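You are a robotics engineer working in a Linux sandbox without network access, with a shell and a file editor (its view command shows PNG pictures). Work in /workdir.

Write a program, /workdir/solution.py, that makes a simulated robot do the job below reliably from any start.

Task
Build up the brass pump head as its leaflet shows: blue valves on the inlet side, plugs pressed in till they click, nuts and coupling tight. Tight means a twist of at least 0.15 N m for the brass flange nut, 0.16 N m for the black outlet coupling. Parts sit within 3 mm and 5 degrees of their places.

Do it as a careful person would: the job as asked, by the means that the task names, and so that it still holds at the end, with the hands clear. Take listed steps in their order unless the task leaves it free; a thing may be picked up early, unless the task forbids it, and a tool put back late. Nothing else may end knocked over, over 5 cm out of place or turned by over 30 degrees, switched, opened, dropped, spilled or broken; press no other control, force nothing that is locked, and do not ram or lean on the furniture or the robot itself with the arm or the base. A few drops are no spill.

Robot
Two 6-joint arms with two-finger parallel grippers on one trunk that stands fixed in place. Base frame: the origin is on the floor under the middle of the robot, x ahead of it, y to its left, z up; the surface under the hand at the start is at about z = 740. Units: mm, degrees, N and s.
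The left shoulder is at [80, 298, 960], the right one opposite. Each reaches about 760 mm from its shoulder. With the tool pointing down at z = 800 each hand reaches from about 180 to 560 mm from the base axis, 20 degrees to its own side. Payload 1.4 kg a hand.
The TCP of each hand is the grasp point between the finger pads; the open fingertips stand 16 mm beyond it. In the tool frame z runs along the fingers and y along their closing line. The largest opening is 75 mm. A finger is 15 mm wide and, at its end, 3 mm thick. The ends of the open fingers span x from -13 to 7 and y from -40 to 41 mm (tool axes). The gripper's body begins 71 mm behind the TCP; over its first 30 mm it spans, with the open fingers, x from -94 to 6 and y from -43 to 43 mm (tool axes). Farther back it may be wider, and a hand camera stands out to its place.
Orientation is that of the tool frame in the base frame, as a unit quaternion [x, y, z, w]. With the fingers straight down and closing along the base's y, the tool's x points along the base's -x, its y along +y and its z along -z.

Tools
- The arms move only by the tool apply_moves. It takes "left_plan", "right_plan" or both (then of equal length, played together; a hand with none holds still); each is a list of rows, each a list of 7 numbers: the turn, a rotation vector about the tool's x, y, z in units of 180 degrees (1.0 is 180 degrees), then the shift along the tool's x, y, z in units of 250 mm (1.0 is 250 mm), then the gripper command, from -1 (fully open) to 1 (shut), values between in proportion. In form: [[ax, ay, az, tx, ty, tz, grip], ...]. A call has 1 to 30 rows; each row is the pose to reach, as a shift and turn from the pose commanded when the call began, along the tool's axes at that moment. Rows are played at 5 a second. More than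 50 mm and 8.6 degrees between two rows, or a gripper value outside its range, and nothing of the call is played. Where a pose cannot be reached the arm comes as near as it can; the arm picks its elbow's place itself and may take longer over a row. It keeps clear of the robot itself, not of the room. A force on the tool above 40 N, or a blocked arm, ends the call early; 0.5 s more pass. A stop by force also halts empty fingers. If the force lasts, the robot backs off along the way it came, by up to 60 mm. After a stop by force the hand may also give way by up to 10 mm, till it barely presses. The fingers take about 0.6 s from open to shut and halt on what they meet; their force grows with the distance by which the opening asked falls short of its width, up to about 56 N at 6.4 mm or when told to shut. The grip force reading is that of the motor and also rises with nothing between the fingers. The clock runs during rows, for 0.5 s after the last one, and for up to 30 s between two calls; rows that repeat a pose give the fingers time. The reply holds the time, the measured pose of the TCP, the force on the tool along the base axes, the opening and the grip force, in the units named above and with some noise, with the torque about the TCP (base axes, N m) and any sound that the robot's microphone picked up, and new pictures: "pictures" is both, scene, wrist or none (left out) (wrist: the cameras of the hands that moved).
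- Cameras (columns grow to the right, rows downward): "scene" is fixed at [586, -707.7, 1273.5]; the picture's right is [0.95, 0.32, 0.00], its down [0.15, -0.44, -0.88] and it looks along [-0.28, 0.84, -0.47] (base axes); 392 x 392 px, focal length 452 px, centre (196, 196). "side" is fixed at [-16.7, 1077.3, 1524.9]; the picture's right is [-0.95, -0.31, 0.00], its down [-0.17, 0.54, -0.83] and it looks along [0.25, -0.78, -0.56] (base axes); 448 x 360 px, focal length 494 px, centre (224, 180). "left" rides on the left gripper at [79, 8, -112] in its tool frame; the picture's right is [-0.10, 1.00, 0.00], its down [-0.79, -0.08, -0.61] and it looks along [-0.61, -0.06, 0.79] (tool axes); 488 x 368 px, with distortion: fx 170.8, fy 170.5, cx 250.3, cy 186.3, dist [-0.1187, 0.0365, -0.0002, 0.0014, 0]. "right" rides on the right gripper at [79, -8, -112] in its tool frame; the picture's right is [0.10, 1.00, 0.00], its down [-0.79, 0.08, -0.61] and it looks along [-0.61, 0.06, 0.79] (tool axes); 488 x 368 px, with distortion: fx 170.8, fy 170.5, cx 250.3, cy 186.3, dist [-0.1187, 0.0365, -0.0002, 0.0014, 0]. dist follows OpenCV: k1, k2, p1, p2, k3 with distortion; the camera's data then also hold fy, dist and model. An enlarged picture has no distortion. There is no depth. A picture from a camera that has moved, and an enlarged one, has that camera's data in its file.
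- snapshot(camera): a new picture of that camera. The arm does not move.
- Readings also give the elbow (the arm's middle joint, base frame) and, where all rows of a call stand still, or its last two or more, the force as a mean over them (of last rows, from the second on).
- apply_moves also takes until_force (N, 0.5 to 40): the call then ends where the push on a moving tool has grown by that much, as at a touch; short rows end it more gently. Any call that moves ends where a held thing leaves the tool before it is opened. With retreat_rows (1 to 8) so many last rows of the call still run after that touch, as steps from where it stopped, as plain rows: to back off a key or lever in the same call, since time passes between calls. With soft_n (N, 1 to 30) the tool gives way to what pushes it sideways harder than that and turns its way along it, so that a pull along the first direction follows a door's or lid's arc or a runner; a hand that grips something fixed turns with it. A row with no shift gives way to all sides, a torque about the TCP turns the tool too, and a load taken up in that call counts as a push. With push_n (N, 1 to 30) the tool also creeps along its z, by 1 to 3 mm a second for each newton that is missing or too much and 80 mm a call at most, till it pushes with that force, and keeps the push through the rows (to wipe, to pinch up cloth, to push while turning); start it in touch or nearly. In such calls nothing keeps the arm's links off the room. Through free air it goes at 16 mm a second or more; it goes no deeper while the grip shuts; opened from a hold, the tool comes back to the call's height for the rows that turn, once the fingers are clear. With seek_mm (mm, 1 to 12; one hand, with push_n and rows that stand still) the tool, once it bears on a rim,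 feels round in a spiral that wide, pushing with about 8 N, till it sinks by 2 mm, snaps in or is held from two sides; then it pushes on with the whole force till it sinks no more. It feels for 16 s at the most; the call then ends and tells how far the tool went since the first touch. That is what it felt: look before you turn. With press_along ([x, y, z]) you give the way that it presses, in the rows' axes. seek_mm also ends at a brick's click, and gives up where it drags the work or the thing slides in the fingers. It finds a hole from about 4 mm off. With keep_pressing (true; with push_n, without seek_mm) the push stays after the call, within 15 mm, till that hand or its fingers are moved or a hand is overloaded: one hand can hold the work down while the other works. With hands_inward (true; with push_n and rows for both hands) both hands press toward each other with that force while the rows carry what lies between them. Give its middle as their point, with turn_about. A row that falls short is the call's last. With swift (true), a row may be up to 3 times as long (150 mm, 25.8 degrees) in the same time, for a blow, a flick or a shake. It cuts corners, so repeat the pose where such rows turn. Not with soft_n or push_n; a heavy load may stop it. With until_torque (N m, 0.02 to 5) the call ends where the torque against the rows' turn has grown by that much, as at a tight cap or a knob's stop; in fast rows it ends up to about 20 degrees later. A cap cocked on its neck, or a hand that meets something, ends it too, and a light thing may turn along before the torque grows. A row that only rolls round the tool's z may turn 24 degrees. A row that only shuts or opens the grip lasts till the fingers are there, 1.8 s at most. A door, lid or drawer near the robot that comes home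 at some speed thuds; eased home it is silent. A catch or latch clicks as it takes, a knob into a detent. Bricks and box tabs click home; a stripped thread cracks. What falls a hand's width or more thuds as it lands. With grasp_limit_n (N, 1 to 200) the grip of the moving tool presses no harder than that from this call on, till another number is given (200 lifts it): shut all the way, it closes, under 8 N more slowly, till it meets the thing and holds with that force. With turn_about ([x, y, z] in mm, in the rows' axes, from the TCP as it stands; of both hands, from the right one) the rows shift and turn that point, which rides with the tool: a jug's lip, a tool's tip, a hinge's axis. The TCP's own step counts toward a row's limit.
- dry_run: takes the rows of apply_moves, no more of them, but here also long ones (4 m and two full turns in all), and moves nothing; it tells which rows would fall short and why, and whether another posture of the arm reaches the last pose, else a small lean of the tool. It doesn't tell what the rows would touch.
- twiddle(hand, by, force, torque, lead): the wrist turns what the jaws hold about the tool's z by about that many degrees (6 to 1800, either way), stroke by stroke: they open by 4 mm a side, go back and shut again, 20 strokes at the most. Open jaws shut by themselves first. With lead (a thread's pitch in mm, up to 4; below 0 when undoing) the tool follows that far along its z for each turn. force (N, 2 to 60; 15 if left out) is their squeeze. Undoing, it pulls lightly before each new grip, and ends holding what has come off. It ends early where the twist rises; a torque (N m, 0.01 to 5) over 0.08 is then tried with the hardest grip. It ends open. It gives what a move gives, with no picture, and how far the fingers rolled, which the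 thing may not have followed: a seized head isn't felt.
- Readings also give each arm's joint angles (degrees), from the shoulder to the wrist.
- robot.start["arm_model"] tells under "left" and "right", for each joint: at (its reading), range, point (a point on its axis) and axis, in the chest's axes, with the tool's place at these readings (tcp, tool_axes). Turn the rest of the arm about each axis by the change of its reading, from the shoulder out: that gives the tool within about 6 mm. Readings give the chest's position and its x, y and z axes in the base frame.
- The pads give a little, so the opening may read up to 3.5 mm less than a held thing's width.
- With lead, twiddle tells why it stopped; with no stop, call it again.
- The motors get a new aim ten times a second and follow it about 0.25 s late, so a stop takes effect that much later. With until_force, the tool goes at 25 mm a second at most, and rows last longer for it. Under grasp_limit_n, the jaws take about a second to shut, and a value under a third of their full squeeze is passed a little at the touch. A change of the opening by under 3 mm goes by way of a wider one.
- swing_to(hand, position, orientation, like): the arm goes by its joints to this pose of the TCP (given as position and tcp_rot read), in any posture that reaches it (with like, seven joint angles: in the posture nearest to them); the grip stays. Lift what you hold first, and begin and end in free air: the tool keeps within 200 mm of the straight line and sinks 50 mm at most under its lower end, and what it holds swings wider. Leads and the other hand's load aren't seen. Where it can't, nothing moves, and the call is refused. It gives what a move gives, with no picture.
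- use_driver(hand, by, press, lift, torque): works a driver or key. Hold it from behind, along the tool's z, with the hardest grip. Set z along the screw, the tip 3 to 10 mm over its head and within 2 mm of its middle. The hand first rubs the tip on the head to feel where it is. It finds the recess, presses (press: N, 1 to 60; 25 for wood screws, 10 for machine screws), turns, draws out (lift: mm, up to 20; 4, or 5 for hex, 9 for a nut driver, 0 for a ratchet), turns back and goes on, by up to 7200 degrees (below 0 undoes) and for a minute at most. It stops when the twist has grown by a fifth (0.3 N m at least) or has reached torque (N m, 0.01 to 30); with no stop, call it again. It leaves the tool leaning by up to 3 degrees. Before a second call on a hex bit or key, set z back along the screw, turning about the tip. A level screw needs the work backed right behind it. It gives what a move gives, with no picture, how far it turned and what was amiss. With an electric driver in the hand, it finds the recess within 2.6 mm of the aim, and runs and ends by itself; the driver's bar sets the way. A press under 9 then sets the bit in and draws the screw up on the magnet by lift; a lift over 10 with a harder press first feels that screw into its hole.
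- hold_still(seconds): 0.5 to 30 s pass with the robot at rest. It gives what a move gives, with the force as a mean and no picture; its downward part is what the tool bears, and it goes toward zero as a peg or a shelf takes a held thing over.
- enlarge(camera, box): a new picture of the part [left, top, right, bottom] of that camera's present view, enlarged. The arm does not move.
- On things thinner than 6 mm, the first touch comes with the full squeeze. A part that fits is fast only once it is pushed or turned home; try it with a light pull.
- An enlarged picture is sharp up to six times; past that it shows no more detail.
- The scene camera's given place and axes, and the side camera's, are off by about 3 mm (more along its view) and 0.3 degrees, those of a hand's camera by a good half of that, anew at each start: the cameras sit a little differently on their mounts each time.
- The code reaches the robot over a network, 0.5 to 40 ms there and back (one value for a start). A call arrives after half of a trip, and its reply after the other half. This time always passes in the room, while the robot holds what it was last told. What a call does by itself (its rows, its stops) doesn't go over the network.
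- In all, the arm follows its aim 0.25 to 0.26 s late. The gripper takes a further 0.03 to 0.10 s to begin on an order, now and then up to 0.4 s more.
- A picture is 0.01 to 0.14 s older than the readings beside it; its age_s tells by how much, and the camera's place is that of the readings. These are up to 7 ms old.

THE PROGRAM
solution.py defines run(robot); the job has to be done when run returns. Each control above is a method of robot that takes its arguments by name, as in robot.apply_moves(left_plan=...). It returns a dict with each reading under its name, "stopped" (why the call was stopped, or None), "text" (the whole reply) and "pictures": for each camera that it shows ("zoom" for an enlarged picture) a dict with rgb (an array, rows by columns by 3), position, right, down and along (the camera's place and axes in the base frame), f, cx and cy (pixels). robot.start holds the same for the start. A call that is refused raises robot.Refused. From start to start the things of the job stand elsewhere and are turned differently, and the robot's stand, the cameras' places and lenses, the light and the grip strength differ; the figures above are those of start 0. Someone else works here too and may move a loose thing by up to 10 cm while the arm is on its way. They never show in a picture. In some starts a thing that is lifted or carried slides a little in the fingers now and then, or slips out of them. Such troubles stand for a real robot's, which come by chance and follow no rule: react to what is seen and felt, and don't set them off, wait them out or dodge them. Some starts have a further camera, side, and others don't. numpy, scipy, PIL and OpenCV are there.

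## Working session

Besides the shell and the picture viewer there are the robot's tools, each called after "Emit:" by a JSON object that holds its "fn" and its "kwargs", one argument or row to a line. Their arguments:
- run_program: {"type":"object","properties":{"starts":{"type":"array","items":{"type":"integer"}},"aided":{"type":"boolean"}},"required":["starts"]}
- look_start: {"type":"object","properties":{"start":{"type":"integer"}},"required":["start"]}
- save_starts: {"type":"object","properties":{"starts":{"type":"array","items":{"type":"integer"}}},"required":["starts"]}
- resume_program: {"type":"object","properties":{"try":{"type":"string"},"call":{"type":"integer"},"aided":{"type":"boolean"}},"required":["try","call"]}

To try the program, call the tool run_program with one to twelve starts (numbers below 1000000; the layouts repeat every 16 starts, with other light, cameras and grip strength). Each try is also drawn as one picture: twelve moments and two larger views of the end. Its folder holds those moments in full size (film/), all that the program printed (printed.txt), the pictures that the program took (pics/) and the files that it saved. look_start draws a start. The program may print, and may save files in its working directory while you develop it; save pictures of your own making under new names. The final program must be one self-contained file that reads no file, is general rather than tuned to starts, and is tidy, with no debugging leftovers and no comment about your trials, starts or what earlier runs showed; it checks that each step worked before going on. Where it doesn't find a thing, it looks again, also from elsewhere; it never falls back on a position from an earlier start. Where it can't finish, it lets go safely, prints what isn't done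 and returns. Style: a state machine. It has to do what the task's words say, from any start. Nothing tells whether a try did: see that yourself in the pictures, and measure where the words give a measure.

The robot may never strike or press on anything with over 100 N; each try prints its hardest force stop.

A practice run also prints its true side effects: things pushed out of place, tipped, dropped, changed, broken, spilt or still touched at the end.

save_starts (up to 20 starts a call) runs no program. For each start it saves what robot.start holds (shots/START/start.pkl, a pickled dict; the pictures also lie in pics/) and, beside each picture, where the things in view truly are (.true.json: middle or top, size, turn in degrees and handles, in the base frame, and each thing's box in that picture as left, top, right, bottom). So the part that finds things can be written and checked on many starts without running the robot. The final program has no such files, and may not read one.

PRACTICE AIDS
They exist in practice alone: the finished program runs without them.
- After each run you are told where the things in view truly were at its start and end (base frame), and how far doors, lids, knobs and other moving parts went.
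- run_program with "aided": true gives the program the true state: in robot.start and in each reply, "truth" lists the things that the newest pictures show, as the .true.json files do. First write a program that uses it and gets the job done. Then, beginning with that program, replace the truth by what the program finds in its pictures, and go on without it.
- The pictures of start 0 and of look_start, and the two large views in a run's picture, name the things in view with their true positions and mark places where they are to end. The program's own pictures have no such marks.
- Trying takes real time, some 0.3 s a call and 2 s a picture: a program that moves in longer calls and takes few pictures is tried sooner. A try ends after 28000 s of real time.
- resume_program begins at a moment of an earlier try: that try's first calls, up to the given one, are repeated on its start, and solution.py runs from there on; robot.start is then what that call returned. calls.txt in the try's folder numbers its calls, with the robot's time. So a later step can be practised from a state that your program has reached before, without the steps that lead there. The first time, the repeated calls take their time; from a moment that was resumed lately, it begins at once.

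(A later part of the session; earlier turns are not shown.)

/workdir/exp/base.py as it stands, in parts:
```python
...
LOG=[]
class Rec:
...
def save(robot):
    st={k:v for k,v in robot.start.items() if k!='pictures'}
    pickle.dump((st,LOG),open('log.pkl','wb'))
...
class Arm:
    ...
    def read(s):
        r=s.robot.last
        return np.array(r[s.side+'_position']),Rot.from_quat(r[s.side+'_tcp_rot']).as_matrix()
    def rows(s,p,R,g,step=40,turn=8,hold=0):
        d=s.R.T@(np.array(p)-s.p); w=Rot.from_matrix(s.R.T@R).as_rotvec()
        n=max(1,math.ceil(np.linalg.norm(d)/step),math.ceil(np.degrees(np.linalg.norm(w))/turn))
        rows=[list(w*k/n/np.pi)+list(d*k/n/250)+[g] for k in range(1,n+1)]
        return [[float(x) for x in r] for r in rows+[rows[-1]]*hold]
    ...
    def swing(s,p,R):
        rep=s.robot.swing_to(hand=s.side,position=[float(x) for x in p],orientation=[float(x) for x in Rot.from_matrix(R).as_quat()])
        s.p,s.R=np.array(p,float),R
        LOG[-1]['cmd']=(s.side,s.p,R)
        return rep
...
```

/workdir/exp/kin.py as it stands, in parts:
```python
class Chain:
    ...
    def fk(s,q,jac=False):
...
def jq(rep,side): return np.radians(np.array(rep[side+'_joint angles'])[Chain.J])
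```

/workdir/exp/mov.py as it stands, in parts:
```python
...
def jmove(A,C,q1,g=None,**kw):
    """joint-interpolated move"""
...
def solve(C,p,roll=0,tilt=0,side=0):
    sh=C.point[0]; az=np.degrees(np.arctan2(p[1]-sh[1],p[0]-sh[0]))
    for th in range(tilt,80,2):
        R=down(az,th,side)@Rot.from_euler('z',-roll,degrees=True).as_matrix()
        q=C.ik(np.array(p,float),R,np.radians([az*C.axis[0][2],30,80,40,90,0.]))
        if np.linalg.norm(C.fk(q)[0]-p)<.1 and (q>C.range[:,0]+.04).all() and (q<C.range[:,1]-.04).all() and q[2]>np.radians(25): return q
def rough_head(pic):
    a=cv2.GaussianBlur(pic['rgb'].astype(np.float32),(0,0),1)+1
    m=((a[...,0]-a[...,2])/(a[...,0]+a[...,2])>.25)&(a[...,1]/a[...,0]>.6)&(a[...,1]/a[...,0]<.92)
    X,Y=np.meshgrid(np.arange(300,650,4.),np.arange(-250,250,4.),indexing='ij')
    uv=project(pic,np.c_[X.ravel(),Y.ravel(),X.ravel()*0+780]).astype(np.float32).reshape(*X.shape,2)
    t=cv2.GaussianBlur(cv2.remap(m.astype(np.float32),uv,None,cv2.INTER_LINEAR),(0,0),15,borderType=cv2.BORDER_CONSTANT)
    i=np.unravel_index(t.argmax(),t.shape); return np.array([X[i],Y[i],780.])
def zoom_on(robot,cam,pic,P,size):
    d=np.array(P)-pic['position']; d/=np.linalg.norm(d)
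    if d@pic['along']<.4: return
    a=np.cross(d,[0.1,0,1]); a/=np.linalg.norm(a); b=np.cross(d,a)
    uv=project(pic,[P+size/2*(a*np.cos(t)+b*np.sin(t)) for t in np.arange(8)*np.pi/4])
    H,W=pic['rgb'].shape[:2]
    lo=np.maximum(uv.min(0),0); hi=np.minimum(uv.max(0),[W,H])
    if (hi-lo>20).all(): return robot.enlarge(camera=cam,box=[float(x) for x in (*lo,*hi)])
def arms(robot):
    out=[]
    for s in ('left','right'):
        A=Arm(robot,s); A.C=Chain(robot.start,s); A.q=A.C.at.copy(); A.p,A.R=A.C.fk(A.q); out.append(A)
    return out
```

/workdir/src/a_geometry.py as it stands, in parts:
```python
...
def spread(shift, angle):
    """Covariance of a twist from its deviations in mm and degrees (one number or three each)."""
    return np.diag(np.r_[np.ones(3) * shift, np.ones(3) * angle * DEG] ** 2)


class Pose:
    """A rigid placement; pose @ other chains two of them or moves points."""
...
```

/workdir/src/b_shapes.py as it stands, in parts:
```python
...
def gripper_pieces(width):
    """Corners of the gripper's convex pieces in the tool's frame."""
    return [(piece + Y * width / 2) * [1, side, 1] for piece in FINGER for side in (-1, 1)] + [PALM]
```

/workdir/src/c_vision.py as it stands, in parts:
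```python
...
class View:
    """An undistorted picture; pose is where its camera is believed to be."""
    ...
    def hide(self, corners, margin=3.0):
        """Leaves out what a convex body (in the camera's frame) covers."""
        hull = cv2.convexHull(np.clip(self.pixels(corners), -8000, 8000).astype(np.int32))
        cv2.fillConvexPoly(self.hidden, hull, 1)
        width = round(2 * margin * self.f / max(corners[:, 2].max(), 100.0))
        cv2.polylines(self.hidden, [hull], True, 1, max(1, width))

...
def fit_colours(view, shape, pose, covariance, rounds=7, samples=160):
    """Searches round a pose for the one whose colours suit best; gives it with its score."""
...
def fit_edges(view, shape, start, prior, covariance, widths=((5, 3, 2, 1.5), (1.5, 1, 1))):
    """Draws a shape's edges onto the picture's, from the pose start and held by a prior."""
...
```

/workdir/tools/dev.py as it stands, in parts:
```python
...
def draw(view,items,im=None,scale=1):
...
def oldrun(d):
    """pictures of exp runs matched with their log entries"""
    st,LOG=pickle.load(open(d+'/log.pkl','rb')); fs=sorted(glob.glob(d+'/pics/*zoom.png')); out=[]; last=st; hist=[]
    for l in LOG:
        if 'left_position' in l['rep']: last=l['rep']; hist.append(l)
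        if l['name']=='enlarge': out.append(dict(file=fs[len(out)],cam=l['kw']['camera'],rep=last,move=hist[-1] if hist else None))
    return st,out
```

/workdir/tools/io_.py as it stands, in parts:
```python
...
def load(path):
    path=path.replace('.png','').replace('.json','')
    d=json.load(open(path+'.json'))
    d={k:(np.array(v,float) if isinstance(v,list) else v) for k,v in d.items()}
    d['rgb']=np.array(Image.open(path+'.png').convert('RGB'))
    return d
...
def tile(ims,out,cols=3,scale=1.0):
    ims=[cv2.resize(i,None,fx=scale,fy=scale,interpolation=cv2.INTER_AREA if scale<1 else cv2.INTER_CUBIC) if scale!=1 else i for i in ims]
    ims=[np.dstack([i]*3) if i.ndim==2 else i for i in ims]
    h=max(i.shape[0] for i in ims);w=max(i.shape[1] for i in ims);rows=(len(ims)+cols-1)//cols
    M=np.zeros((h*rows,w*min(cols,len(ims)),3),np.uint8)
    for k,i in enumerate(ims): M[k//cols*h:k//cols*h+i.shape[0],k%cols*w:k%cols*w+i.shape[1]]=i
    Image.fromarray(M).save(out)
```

```bash
cd /workdir; cat exp/base.py exp/kin.py exp/mov.py - > solution.py <<'E'
def run(robot):
    robot=Rec(robot); t0=time.time(); rng=np.random.default_rng(1)
    try:
        L,R=arms(robot)
        H=rough_head(robot.start['pictures']['scene'])+[0,10,0]
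        for c in ('scene','side'): zoom_on(robot,c,robot.start['pictures'][c],H,330)
        for A,s in ((R,-1),(L,1)):
            A.park=solve(A.C,[300,s*400,1000]); jmove(A,A.C,A.park)
            A.swing(A.p,A.R)
        def cam(A,r):
            p,Rm=A.read(); pic=dict(robot.start['pictures'][A.side]); p0,R0=A.C.fk(A.C.at); T=Rm@R0.T
            pic['position']=p+T@(pic['position']-p0)
            for k in('right','down','along'): pic[k]=T@pic[k]
            return pic
        for A,s in ((L,1),(R,-1)):
            for p,roll,tilt in [([H[0]-10,H[1]+s*30,890],s*30,0),([H[0]+20,H[1],900],s*10,25)]:
                q0=solve(A.C,p,roll,tilt); jmove(A,A.C,q0); zoom_on(robot,A.side,cam(A,0),H,260)
                sg=np.ones(6)
                for k in range(45):
                    while True:
                        sg2=np.where(rng.random(6)<.3,-sg,sg)
                        q=A.q+sg2*np.radians(rng.choice([0,.3,.6,1,2,4],6)*[.5,1,1,1,.7,1])
                        p1,R1=A.C.fk(q)
                        if (np.abs(q-q0)<np.radians([3,6,8,6,5,8])).all() and p1[2]>865 and np.linalg.norm(p1-A.p)<45 and Rot.from_matrix(A.R.T@R1).magnitude()<.14 and q[3]<1.5: break
                    n=int(rng.choice([1,2,4])); rows=[]
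                    for i in range(1,n+1):
                        pp,RR=A.C.fk(A.q+(q-A.q)*i/n); rows.append([float(x) for x in list(Rot.from_matrix(A.R.T@RR).as_rotvec()/np.pi)+list(A.R.T@(pp-A.p)/250)+[-1]])
                    r=robot.apply_moves(**{A.side+'_plan':rows}); A.p,A.R,A.q=p1,R1,q; LOG[-1].update(qc=q,cmd=(A.side,p1,R1),small=n)
                    if k%9==0:
                        r=robot.hold_still(seconds=1); LOG[-1].update(qc=q,cmd=(A.side,p1,R1),small=0)
                    zoom_on(robot,A.side,cam(A,r),H,260)
            for k in range(24):
                while True:
                    p=[rng.uniform(280,560),s*rng.uniform(-40,330),rng.uniform(885,950)]
                    q=solve(A.C,p,rng.uniform(-100,100),int(rng.choice([0,0,-10,20])),rng.choice([0,0,15,-15]))
                    if q is None: continue
                    pp,RR=A.C.fk(q); d=RR.T@(H-pp)-[79,0,-112]; d/=np.linalg.norm(d)
                    if d@[-.3,0,.95]>.8 and d[0]>-.55: break
                r=jmove(A,A.C,q); zoom_on(robot,A.side,cam(A,r),H,280)
            jmove(A,A.C,A.park)
        print(H,time.time()-t0,time.ctime())
    finally: save(robot)
E
```

```text
(no output)
```

Emit:
{"fn": "run_program", "kwargs": {
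  "starts": [2,4]
}}

```text
start 2: the program ran to its end; ended at 345 s after 492 calls; force stops 0; side effects: none; picture: runs/008_start2/film.png
truly, at the start (base frame, mm): blue check valve middle [466.0, 219.0, 755.0], turned 26.0 degrees; blue check valve middle [235.0, 285.0, 755.0], turned 135.0 degrees; blue check valve middle [378.0, 236.0, 755.0], turned -166.0 degrees; black valve cover middle [220.0, -32.0, 756.0], turned -90.0 degrees; red check valve middle [544.0, 24.0, 755.0], turned 118.0 degrees; red check valve middle [211.0, 171.0, 755.0], turned -149.0 degrees; red check valve middle [514.0, -23.0, 755.0], turned 34.0 degrees; black valve cover middle [280.0, -32.0, 756.0], turned -90.0 degrees; large jetter middle [373.0, -221.0, 753.0], turned -180.0 degrees; valve plug middle [447.0, 271.0, 750.0], turned -100.0 degrees; valve plug middle [519.0, -92.0, 750.0], turned -154.0 degrees; valve plug middle [177.0, 37.0, 750.0], turned 2.0 degrees; brass flange nut middle [314.0, -221.0, 747.0], turned -67.0 degrees; brass flange nut middle [259.0, -162.0, 747.0], turned 101.0 degrees; valve plug middle [440.0, 140.0, 750.0], turned 112.0 degrees; valve plug middle [219.0, 101.0, 750.0], turned -44.0 degrees
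truly, at the end (base frame, mm): blue check valve middle [466.0, 219.0, 755.0], turned 26.0 degrees; blue check valve middle [235.0, 285.0, 755.0], turned 135.0 degrees; blue check valve middle [378.0, 236.0, 755.0], turned -166.0 degrees; black valve cover middle [220.0, -32.0, 756.0], turned -90.0 degrees; red check valve middle [544.0, 24.0, 755.0], turned 118.0 degrees; red check valve middle [211.0, 171.0, 755.0], turned -149.0 degrees; red check valve middle [514.0, -23.0, 755.0], turned 34.0 degrees; black valve cover middle [280.0, -32.0, 756.0], turned -90.0 degrees; large jetter middle [373.0, -221.0, 753.0], turned -180.0 degrees; valve plug middle [447.0, 271.0, 750.0], turned -100.0 degrees; valve plug middle [519.0, -92.0, 750.0], turned -154.0 degrees; valve plug middle [177.0, 37.0, 750.0], turned 2.0 degrees; brass flange nut middle [314.0, -221.0, 747.0], turned -67.0 degrees; brass flange nut middle [259.0, -162.0, 747.0], turned 101.0 degrees; valve plug middle [440.0, 140.0, 750.0], turned 112.0 degrees; valve plug middle [219.0, 101.0, 750.0], turned -44.0 degrees
[404. -36. 780.] 483.36378717422485 Tue Dec 22 21:57:40 2026

start 4: the program ran to its end; ended at 367 s after 492 calls; force stops 0; side effects: none; picture: runs/008_start4/film.png
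truly, at the start (base frame, mm): blue check valve middle [376.0, 334.0, 755.0], turned -149.0 degrees; blue check valve middle [207.0, 160.0, 755.0], turned -144.0 degrees; blue check valve middle [589.0, 284.0, 755.0], turned 60.0 degrees; black valve cover middle [220.0, 18.0, 756.0], turned -90.0 degrees; red check valve middle [271.0, 162.0, 755.0], turned -116.0 degrees; red check valve middle [194.0, 291.0, 755.0], turned -104.0 degrees; red check valve middle [434.0, 362.0, 755.0], turned -175.0 degrees; black valve cover middle [288.0, 16.0, 756.0], turned -94.0 degrees; large jetter middle [276.0, -187.0, 753.0], turned -176.0 degrees; valve plug middle [288.0, 216.0, 750.0], turned -72.0 degrees; valve plug middle [351.0, 239.0, 750.0], turned 43.0 degrees; valve plug middle [450.0, 294.0, 750.0], turned -76.0 degrees; brass flange nut middle [542.0, -70.0, 747.0], turned 37.0 degrees; brass flange nut middle [274.0, -234.0, 747.0], turned -97.0 degrees; valve plug middle [470.0, 219.0, 750.0], turned 159.0 degrees; valve plug middle [502.0, -20.0, 750.0], turned -11.0 degrees
truly, at the end (base frame, mm): blue check valve middle [376.0, 334.0, 755.0], turned -149.0 degrees; blue check valve middle [207.0, 160.0, 755.0], turned -144.0 degrees; blue check valve middle [589.0, 284.0, 755.0], turned 60.0 degrees; black valve cover middle [220.0, 18.0, 756.0], turned -90.0 degrees; red check valve middle [271.0, 162.0, 755.0], turned -116.0 degrees; red check valve middle [194.0, 291.0, 755.0], turned -104.0 degrees; red check valve middle [434.0, 362.0, 755.0], turned -175.0 degrees; black valve cover middle [288.0, 16.0, 756.0], turned -94.0 degrees; large jetter middle [276.0, -187.0, 753.0], turned -176.0 degrees; valve plug middle [288.0, 216.0, 750.0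], turned -72.0 degrees; valve plug middle [351.0, 239.0, 750.0], turned 43.0 degrees; valve plug middle [450.0, 294.0, 750.0], turned -76.0 degrees; brass flange nut middle [542.0, -70.0, 747.0], turned 37.0 degrees; brass flange nut middle [274.0, -234.0, 747.0], turned -97.0 degrees; valve plug middle [470.0, 219.0, 750.0], turned 159.0 degrees; valve plug middle [502.0, -20.0, 750.0], turned -11.0 degrees
[400.   4. 780.] 498.7565104961395 Tue Dec 22 21:57:57 2026
```

```bash
cd /workdir; cat > /tmp/a.py <<'E'
from dev import *
from multiprocessing import Pool
def readpose(rep,s): return Pose(rep[s+'_position'],Rotation.from_quat(rep[s+'_tcp_rot']).as_matrix())
def job(stn):
    st,P=oldrun(f'runs/008_start{stn}'); cands=[]
    for p in P[:2]:
        v=View(load(p['file']))
        pr=v.pose.inv@Pose([405,-17 if stn==2 else 33,740])
        pose,sc=fit_colours(v,HEAD,pr,spread([8,8,1],[.2,.2,3]))
        f=fit_edges(v,HEAD,pose,pr,spread([50,50,4],[.3,.3,10])); w=v.pose@f.pose
        print(stn,f.support,w.p)
    H=Pose([405,-17 if stn==2 else 33,740])
    for p in P:
        if p['cam'] in('left','right'):
            v=View(load(p['file'])); tool=readpose(p['rep'],p['cam']); tic=v.pose.inv@tool
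            for g in gripper_pieces(75): v.hide(tic@g)
            pr=v.pose.inv@H; A=(H.inv@tool).adjoint; cov=A@spread(6,3)@A.T
            pose,sc=fit_colours(v,HEAD,pr,cov)
            f=fit_edges(v,HEAD,pose,pr,cov,((6,4,3),(3,2,1.5),(1.5,1,.8)))
            p['fit']=(f.pose.p,f.pose.R,f.support,f.count,sc); p['info']=f.information; p['campose']=(v.pose.p,v.pose.R)
    return stn,(st,P,(H.p,H.R))
with Pool(2) as pool: D=dict(pool.map(job,(2,4)))
pickle.dump(D,open('/tmp/D8.pkl','wb'))
for s in D: print(s,np.percentile([p['fit'][2] for p in D[s][1] if 'fit' in p],[0,1,3,10,50,100]))
E
time ./py /tmp/a.py; cp /tmp/D8.pkl /tmp/D2.pkl exp/
cat >> tools/io_.py <<'E'
def plot(series,title='',size=(380,300),lim=None,line=False):
    im=np.full((size[1],size[0],3),255,np.uint8); A=np.vstack([np.array(s).reshape(-1,2) for s in series])
    lo,hi=(A.min(0),A.max(0)) if lim is None else map(np.array,lim); sp=(hi-lo)*1.1+1e-9; lo=lo-sp*.045
    f=lambda p:(int((p[0]-lo[0])/sp[0]*size[0]),int(size[1]-(p[1]-lo[1])/sp[1]*size[1]))
    for ax in(0,1):
        st=10**np.floor(np.log10(sp[ax]/3)); st*=5 if sp[ax]/st>20 else 2 if sp[ax]/st>10 else 1
        for t in np.arange(np.ceil(lo[ax]/st)*st,lo[ax]+sp[ax],st):
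            c=(120,)*3 if abs(t)<1e-9 else (225,)*3
            if ax==0: x=f([t,0])[0]; cv2.line(im,(x,0),(x,size[1]),c); cv2.putText(im,'%g'%round(t,4),(x,size[1]-3),0,.33,(0,0,0))
            else: y=f([0,t])[1]; cv2.line(im,(0,y),(size[0],y),c); cv2.putText(im,'%g'%round(t,4),(1,y),0,.33,(0,0,0))
    for s,c in zip(series,[(220,0,0),(0,0,220),(0,150,0),(200,120,0),(150,0,150),(0,150,150),(0,0,0)]*5):
        s=np.array(s).reshape(-1,2)
        for p in s: cv2.circle(im,f(p),2,c,-1)
        if line:
            for a,b in zip(s,s[1:]): cv2.line(im,f(a),f(b),c)
    cv2.putText(im,title,(40,14),0,.45,(0,0,0)); cv2.rectangle(im,(0,0),(size[0]-1,size[1]-1),(0,0,0)); return im
E
cat > /tmp/b.py <<'E'
from dev import *
Rot=Rotation
exec(open('exp/kin.py').read())
S=[[[] for _ in range(4)] for j in range(6)]; S2=[[[] for _ in range(4)] for j in range(6)]; S3=[[[] for _ in range(4)] for j in range(6)];hs=[]
for si,s in enumerate((2,4)):
    st,LOG=pickle.load(open(f'runs/008_start{s}/log.pkl','rb'))
    for ai,side in enumerate(('left','right')):
        Ls=[l for l in LOG if 'qc' in l and l['cmd'][0]==side]
        for a,b in zip(Ls,Ls[1:]):
            q0,q1=np.degrees(jq(a['rep'],side)),np.degrees(jq(b['rep'],side)); qc=np.degrees(b['qc'])
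            if b.get('small')==0: hs.append(q1-q0); continue
            for j in range(6):
                if 'small' in b:
                    S[j][si*2+ai].append((qc[j]-q0[j],q1[j]-q0[j])); S2[j][[0,0,1,2,2][b['small']]].append((qc[j]-q0[j],qc[j]-q1[j]))
                else: S3[j][si*2+ai].append((qc[j]-q0[j],qc[j]-q1[j]))
print(np.abs(hs).mean(0),np.abs(hs).max(0))
tile([plot(S[j],f'j{j} moved vs asked',(320,300)) for j in range(6)]+[plot(S2[j][:3],f'j{j} lag vs asked (rows 1,2,4)',(320,300)) for j in range(6)]+[plot(S3[j],f'j{j} lag big',(320,300)) for j in range(6)],'view/a.png',6)
E
./py /tmp/b.py
```

```text
4 0.7862333908491008 [399.92  32.95 741.51]
4 0.5068401993206881 [406.68  35.08 742.15]
2 0.7666108131098511 [405.02 -16.3  743.48]
2 0.802902065135387 [408.98 -16.93 739.46]
2 [0.7  0.73 0.73 0.74 0.75 0.78]
4 [0.71 0.72 0.72 0.73 0.75 0.78]
[0.01 0.02 0.05 0.1  0.06 0.13] [0.1 0.4 0.2 0.7 0.4 0.6]
real	1m5.996s
user	2m5.228s
sys	0m0.592s
```

View /workdir/view/a.png

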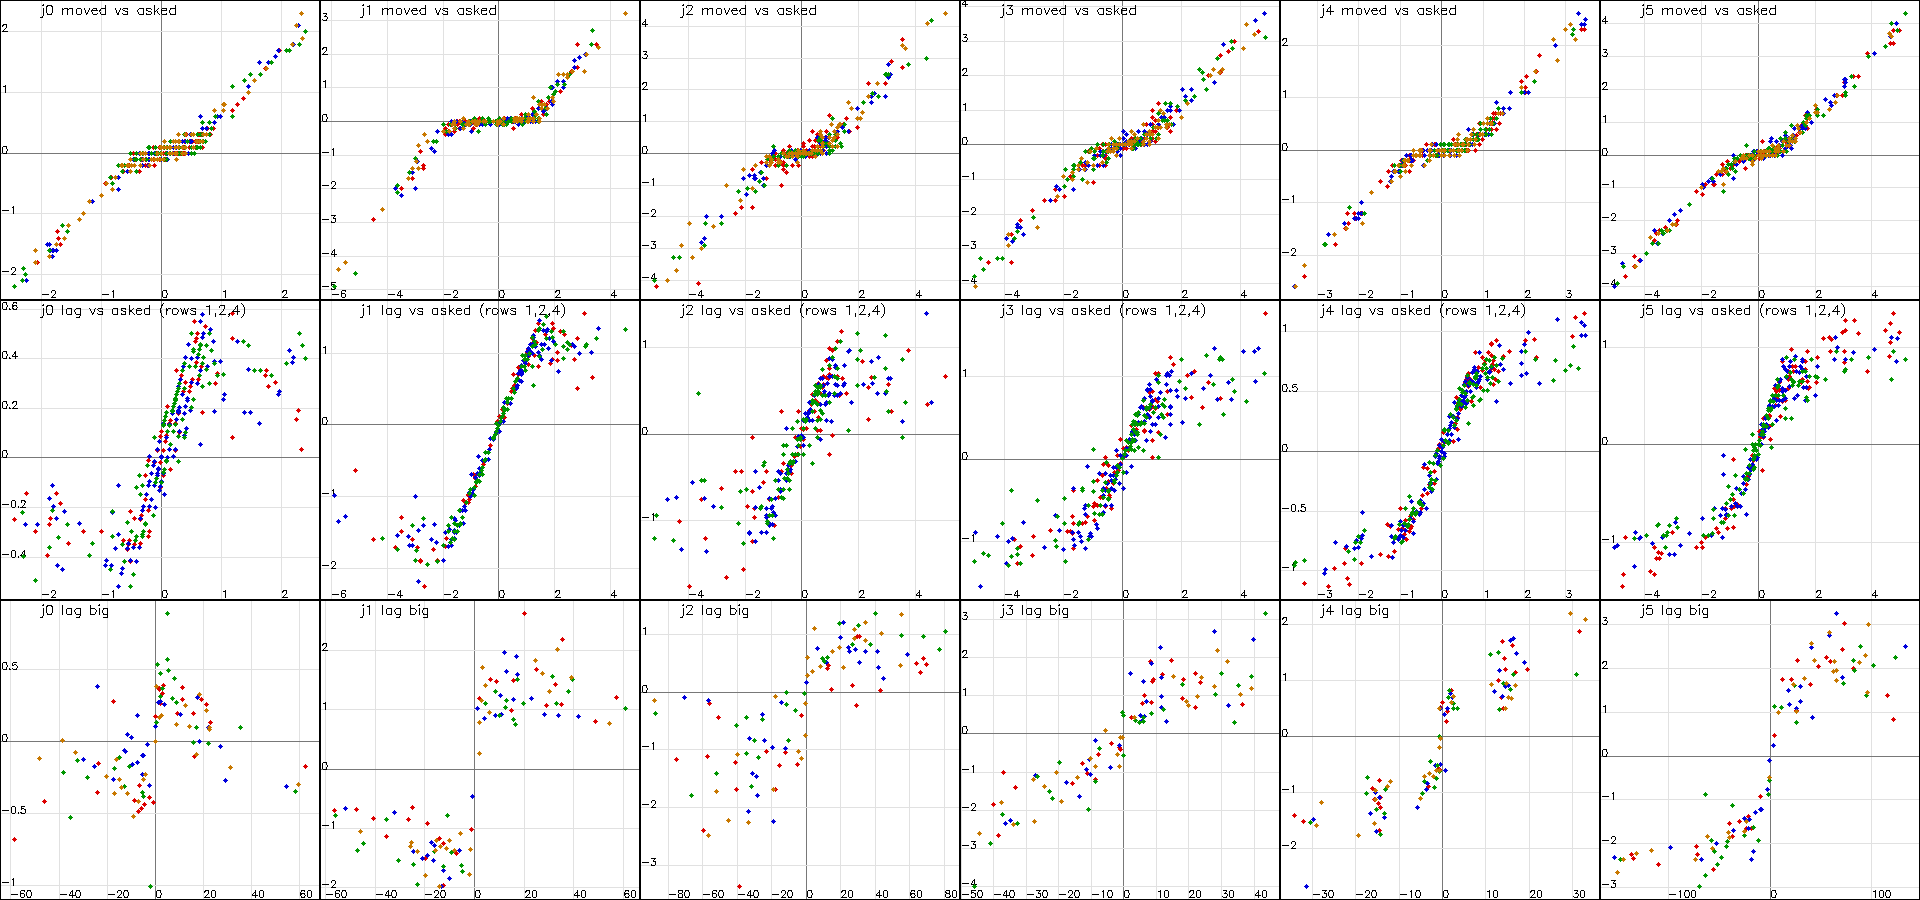

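```bash
cd /workdir && ls -la . src tools exp && cat py && wc -l src/*.py tools/*.py exp/*.py
```

```text
.:
total 60
drwxr-xr-x 10 agent agent 4096 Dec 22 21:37 .
drwxr-xr-x 22 root  root  4096 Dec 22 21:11 ..
drwxr-xr-x  2 agent agent 4096 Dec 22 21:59 exp
drwxr-xr-x  2 agent agent 4096 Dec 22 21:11 pics
-rwxr-xr-x  1 agent agent  140 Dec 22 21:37 py
drwxr-xr-x 17 agent agent 4096 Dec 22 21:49 runs
drwxr-xr-x 18 agent agent 4096 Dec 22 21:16 shots
-rw-r--r--  1 agent agent 9306 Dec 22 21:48 solution.py
drwxr-xr-x  2 agent agent 4096 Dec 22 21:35 src
drwxr-xr-x  3 agent agent 4096 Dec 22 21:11 start0
drwxr-xr-x  2 agent agent 4096 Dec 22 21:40 tools
drwxr-xr-x  2 agent agent 4096 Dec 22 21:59 view

exp:
total 27564
drwxr-xr-x  2 agent agent     4096 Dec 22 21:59 .
drwxr-xr-x 10 agent agent     4096 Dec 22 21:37 ..
-rw-r--r--  1 agent agent 26741739 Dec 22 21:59 D2.pkl
-rw-r--r--  1 agent agent  1461225 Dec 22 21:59 D8.pkl
-rw-r--r--  1 agent agent     3074 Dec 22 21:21 base.py
-rw-r--r--  1 agent agent     1316 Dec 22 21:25 kin.py
-rw-r--r--  1 agent agent     2337 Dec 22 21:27 mov.py

src:
total 32
drwxr-xr-x  2 agent agent  4096 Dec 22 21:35 .
drwxr-xr-x 10 agent agent  4096 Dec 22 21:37 ..
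-rw-r--r--  1 agent agent  2193 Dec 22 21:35 a_geometry.py
-rw-r--r--  1 agent agent  7426 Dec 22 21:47 b_shapes.py
-rw-r--r--  1 agent agent 10048 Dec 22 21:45 c_vision.py

tools:
total 24
drwxr-xr-x  2 agent agent 4096 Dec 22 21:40 .
drwxr-xr-x 10 agent agent 4096 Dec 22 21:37 ..
-rw-r--r--  1 agent agent 2010 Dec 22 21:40 ba.py
-rw-r--r--  1 agent agent 1595 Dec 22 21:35 dev.py
-rw-r--r--  1 agent agent 2517 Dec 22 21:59 io_.py
-rw-r--r--  1 agent agent  711 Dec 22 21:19 mont.py
#!/bin/bash
cd /workdir; rm -f view/a.png; OMP_NUM_THREADS=1 OPENBLAS_NUM_THREADS=1 PYTHONPATH=$PYTHONPATH:/workdir/tools exec python3 "$@"
   75 src/a_geometry.py
  142 src/b_shapes.py
  184 src/c_vision.py
   30 tools/ba.py
   28 tools/dev.py
   42 tools/io_.py
   14 tools/mont.py
   60 exp/base.py
   30 exp/kin.py
   41 exp/mov.py
  646 total
```

```bash
cd /workdir && cat src/a_geometry.py src/b_shapes.py
```

```text
import math
from dataclasses import dataclass, field

import cv2
import numpy as np
from scipy.spatial.transform import Rotation

# ----------------------------------------------------------------------------------------------
# Geometry. Lengths are in mm; a twist is a shift and a rotation vector (radians).
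# ----------------------------------------------------------------------------------------------

X, Y, Z = np.eye(3)
DEG = math.pi / 180
norm = np.linalg.norm


def unit(v):
    return v / (norm(v, axis=-1, keepdims=True) + 1e-12)


def turn(rotvec):
    return Rotation.from_rotvec(rotvec).as_matrix()


def rotvec(R):
    return Rotation.from_matrix(R).as_rotvec()


def skew(v):
    return np.array([[0, -v[2], v[1]], [v[2], 0, -v[0]], [-v[1], v[0], 0]])


def wrap(angle, period=2 * math.pi):
    return (angle + period / 2) % period - period / 2


def ring(n, start=0.0):
    angles = start + np.arange(n) * 2 * math.pi / n
    return np.c_[np.cos(angles), np.sin(angles), np.zeros(n)]


def spread(shift, angle):
    """Covariance of a twist from its deviations in mm and degrees (one number or three each)."""
    return np.diag(np.r_[np.ones(3) * shift, np.ones(3) * angle * DEG] ** 2)


class Pose:
    """A rigid placement; pose @ other chains two of them or moves points."""

    def __init__(self, p=(0, 0, 0), R=None):
        self.p = np.array(p, float)
        self.R = np.eye(3) if R is None else np.array(R, float)

    def __matmul__(self, other):
        if isinstance(other, Pose):
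            return Pose(self.R @ other.p + self.p, self.R @ other.R)
        return np.asarray(other) @ self.R.T + self.p

    @property
    def inv(self):
        return Pose(-self.p @ self.R, self.R.T)

    @property
    def adjoint(self):
        """Turns a twist in this pose's own axes into one in the outer axes."""
        return np.block([[self.R, skew(self.p) @ self.R], [np.zeros((3, 3)), self.R]])

    def shifted(self, shift):
        return Pose(self.p + shift, self.R)

    def twisted(self, twist):
        return self @ Pose(twist[:3], turn(twist[3:]))

    def twist_to(self, other):
        return np.r_[(other.p - self.p) @ self.R, rotvec(self.R.T @ other.R)]
# ----------------------------------------------------------------------------------------------
# Shapes of the pump head, its parts and the gripper
# ----------------------------------------------------------------------------------------------

MAT, PLATE, BRASS, RED, BLUE, BLACK, STEEL, WOOD, ANY = range(9)
FACETS = 16


class Round:
    """An upright cylinder or cone stump. 'lines' names its sharp edges: top, bottom, side."""

    def __init__(self, stuff, z0, z1, r0, r1=None, at=(0, 0), lines="tbs", holes=()):
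        self.stuff, self.z0, self.z1, self.lines, self.holes = stuff, z0, z1, lines, holes
        self.r0, self.r1, self.at = r0, r0 if r1 is None else r1, np.r_[at, 0.0]
        self.slope = (self.r0 - self.r1) / (z1 - z0)
        inset = math.cos(math.pi / FACETS)
        sides = ring(FACETS) + self.slope * inset * Z
        self.normals = np.r_[sides, [Z, -Z]]
        self.offsets = np.r_[sides @ (self.at + z0 * Z) + r0 * inset, z1, -z0]
        self.corners = self.at + np.r_[ring(FACETS) * r0 + z0 * Z, ring(FACETS) * self.r1 + z1 * Z]

    def edges(self, eye, step):
        if "t" in self.lines:
            yield circle_samples(self.at + self.z1 * Z, self.r1, step)
        if "b" in self.lines:
            yield circle_samples(self.at + self.z0 * Z, self.r0, step)
        to_eye = eye - self.at
        cosine = (self.r0 - self.slope * (eye[2] - self.z0)) / (norm(to_eye[:2]) + 1e-9)
        if "s" in self.lines and abs(cosine) < 1:
            for sign in (-1, 1):
                out = ring(1, math.atan2(to_eye[1], to_eye[0]) + sign * math.acos(cosine))[0]
                yield line_samples(self.at + out * self.r0 + self.z0 * Z,
                                   self.at + out * self.r1 + self.z1 * Z, step)


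class Prism:
    """An upright prism over a convex outline that runs anticlockwise."""

    def __init__(self, stuff, z0, z1, outline, lines="tbs", holes=()):
        self.stuff, self.z0, self.z1, self.lines, self.holes = stuff, z0, z1, lines, holes
        self.outline = np.c_[np.array(outline, float)[:, :2], np.zeros(len(outline))]
        sides = unit(np.cross(np.roll(self.outline, -1, 0) - self.outline, Z))
        repeat = np.arange(FACETS) % len(sides)
        self.normals = np.r_[sides[repeat], [Z, -Z]]
        self.offsets = np.r_[(sides * self.outline).sum(1)[repeat], z1, -z0]
        self.corners = np.r_[self.outline + z0 * Z, self.outline + z1 * Z]

    def edges(self, eye, step):
        for a, b in zip(self.outline, np.roll(self.outline, -1, 0)):
            if "t" in self.lines:
                yield line_samples(a + self.z1 * Z, b + self.z1 * Z, step)
            if "b" in self.lines:
                yield line_samples(a + self.z0 * Z, b + self.z0 * Z, step)
            if "s" in self.lines:
                yield line_samples(a + self.z0 * Z, a + self.z1 * Z, step)


def box(stuff, x0, x1, y0, y1, z0, z1, **more):
    return Prism(stuff, z0, z1, [(x0, y0), (x1, y0), (x1, y1), (x0, y1)], **more)


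def circle_samples(centre, radius, step):
    out = ring(max(10, round(2 * math.pi * radius / step)))
    return centre + radius * out, np.cross(Z, out)


def line_samples(a, b, step):
    n = max(1, round(norm(b - a) / step))
    return a + np.outer((np.arange(n) + 0.5) / n, b - a), np.tile(unit(b - a), (n, 1))


class Shape:
    """A union of convex solids."""

    def __init__(self, solids):
        self.solids = solids
        self.normals = np.array([s.normals for s in solids], np.float32)
        self.offsets = np.array([s.offsets for s in solids], np.float32)
        self.stuffs = np.array([s.stuff for s in solids])
        self.centres = np.array([s.corners.mean(0) for s in solids])
        self.radii = np.array([norm(s.corners - s.corners.mean(0), axis=1).max() for s in solids])
        self.corners = np.concatenate([s.corners for s in solids])
        self.middle = (self.corners.min(0) + self.corners.max(0)) / 2
        self.radius = norm(self.corners - self.middle, axis=1).max()
        self.height = self.corners[:, 2].max()

    def edges(self, eye, step):
        """Points on the sharp edges and on the outline as seen from eye, with their tangents."""
        found = [e for s in self.solids for e in s.edges(eye, step)]
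        found += [circle_samples(np.array([x, y, s.z1]), r, step * 0.7)
                  for s in self.solids for x, y, r in s.holes]
        return tuple(np.concatenate(column) for column in zip(*found))

    def cast(self, eye, rays):
        """Distance and stuff of the first hit of each unit ray; inf and MAT where there is none."""
        to_centres = self.centres - eye
        miss = (to_centres ** 2).sum(1) - (rays @ to_centres.T) ** 2
        ray, solid = np.nonzero(miss < self.radii ** 2)
        rate = np.einsum("nk,npk->np", rays[ray].astype(np.float32), self.normals[solid]) + 1e-9
        reach = (self.offsets - self.normals @ eye)[solid] / rate
        enter = np.where(rate < 0, reach, 0).max(1, initial=0)
        leave = np.where(rate > 0, reach, np.inf).min(1, initial=np.inf)
        hits = np.full(miss.shape, np.inf)
        hits[ray, solid] = np.where(enter < leave, enter, np.inf)
        distance = hits.min(1)
        return distance, np.where(np.isfinite(distance), self.stuffs[hits.argmin(1)], MAT)


# The head's frame lies on the mat under the middle of the six ports, with x from the inlet row to
# the outlet row and the threaded outlet towards -y.
ROW_X, PORT_Y, STUD_Y = 27.0, 43.0, 76.0
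PORTS = [(x, y) for x in (-ROW_X, ROW_X) for y in (-PORT_Y, 0.0, PORT_Y)]
STUDS = [(x, y) for x in (-ROW_X, ROW_X) for y in (-STUD_Y, STUD_Y)]
OUTLET = (0.0, -128.0)
PORT_TOP, STUD_TOP, OUTLET_TOP = 56.0, 89.0, 76.0
HEAD = Shape(
    [box(PLATE, -71.7, 71.7, -159.7, 121.7, 1, 7.5),
     box(BRASS, -47.1, 47.1, -91.5, 91.5, 10.5, 32.2, lines="tb"),
     box(BRASS, -16.5, 16.5, -144.5, -91.5, 10.5, 38.5, lines="tb"),
     box(ANY, -13, 13, 91.5, 116, 7.5, 36, lines=""),
     Round(BRASS, 38.5, 52.1, 15, at=OUTLET, lines="ts"),
     Round(BRASS, 52.1, 75.3, 11.8, at=OUTLET, lines="ts", holes=[(*OUTLET, 8.2)])]
    + [box(ANY, x - 3, x + 3, -64, 64, 12, 34, lines="") for x in (-45, 45)]
    + [Round(BRASS, 32.2, 47, 20.5, 17.4, at=at, lines="") for at in PORTS]
    + [Round(BRASS, 47, 55.3, 16.4, at=at, lines="ts", holes=[(*at, 11.4)]) for at in PORTS]
    + [Round(BRASS, 32.2, 48.1, 9.9, at=at, lines="ts") for at in STUDS]
    + [Round(STEEL, 48.1, 88.3, 3.75, at=at, lines="ts") for at in STUDS]
    + [box(BLACK, x - 11, x + 11, y - 8, y + 8, 7.5, 17, lines="") for x in (-56, 56) for y in (-75, 75)]
    + [Round(STEEL, 17, 20.75, 5.6, at=(x, y), lines="t") for x in (-59, 59) for y in (-75, 75)]
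    + [Round(STEEL, 7.5, 12.3, 5.6, at=(x, y), lines="t") for x in (-61, 61) for y in (-149, 111)])

# One finger in the tool's frame as two convex pieces; y counts outwards from its pad.
TIP = 16.0
FINGER = [np.array([(x, y, z) for z, x0, x1, thick in levels for x in (x0, x1) for y in (0, thick)], float)
          for levels in ([(TIP, -7, 7, 3), (-14, -36, 7, 8)],
                         [(-14, -36, 7, 8), (-55, -85, 8, 22), (-72, -96, 8, 24)])]
PALM = np.array([(x, y, z) for x in (-96, 8) for y in (-46, 46) for z in (-62, -200)], float)


def gripper_pieces(width):
    """Corners of the gripper's convex pieces in the tool's frame."""
    return [(piece + Y * width / 2) * [1, side, 1] for piece in FINGER for side in (-1, 1)] + [PALM]
```

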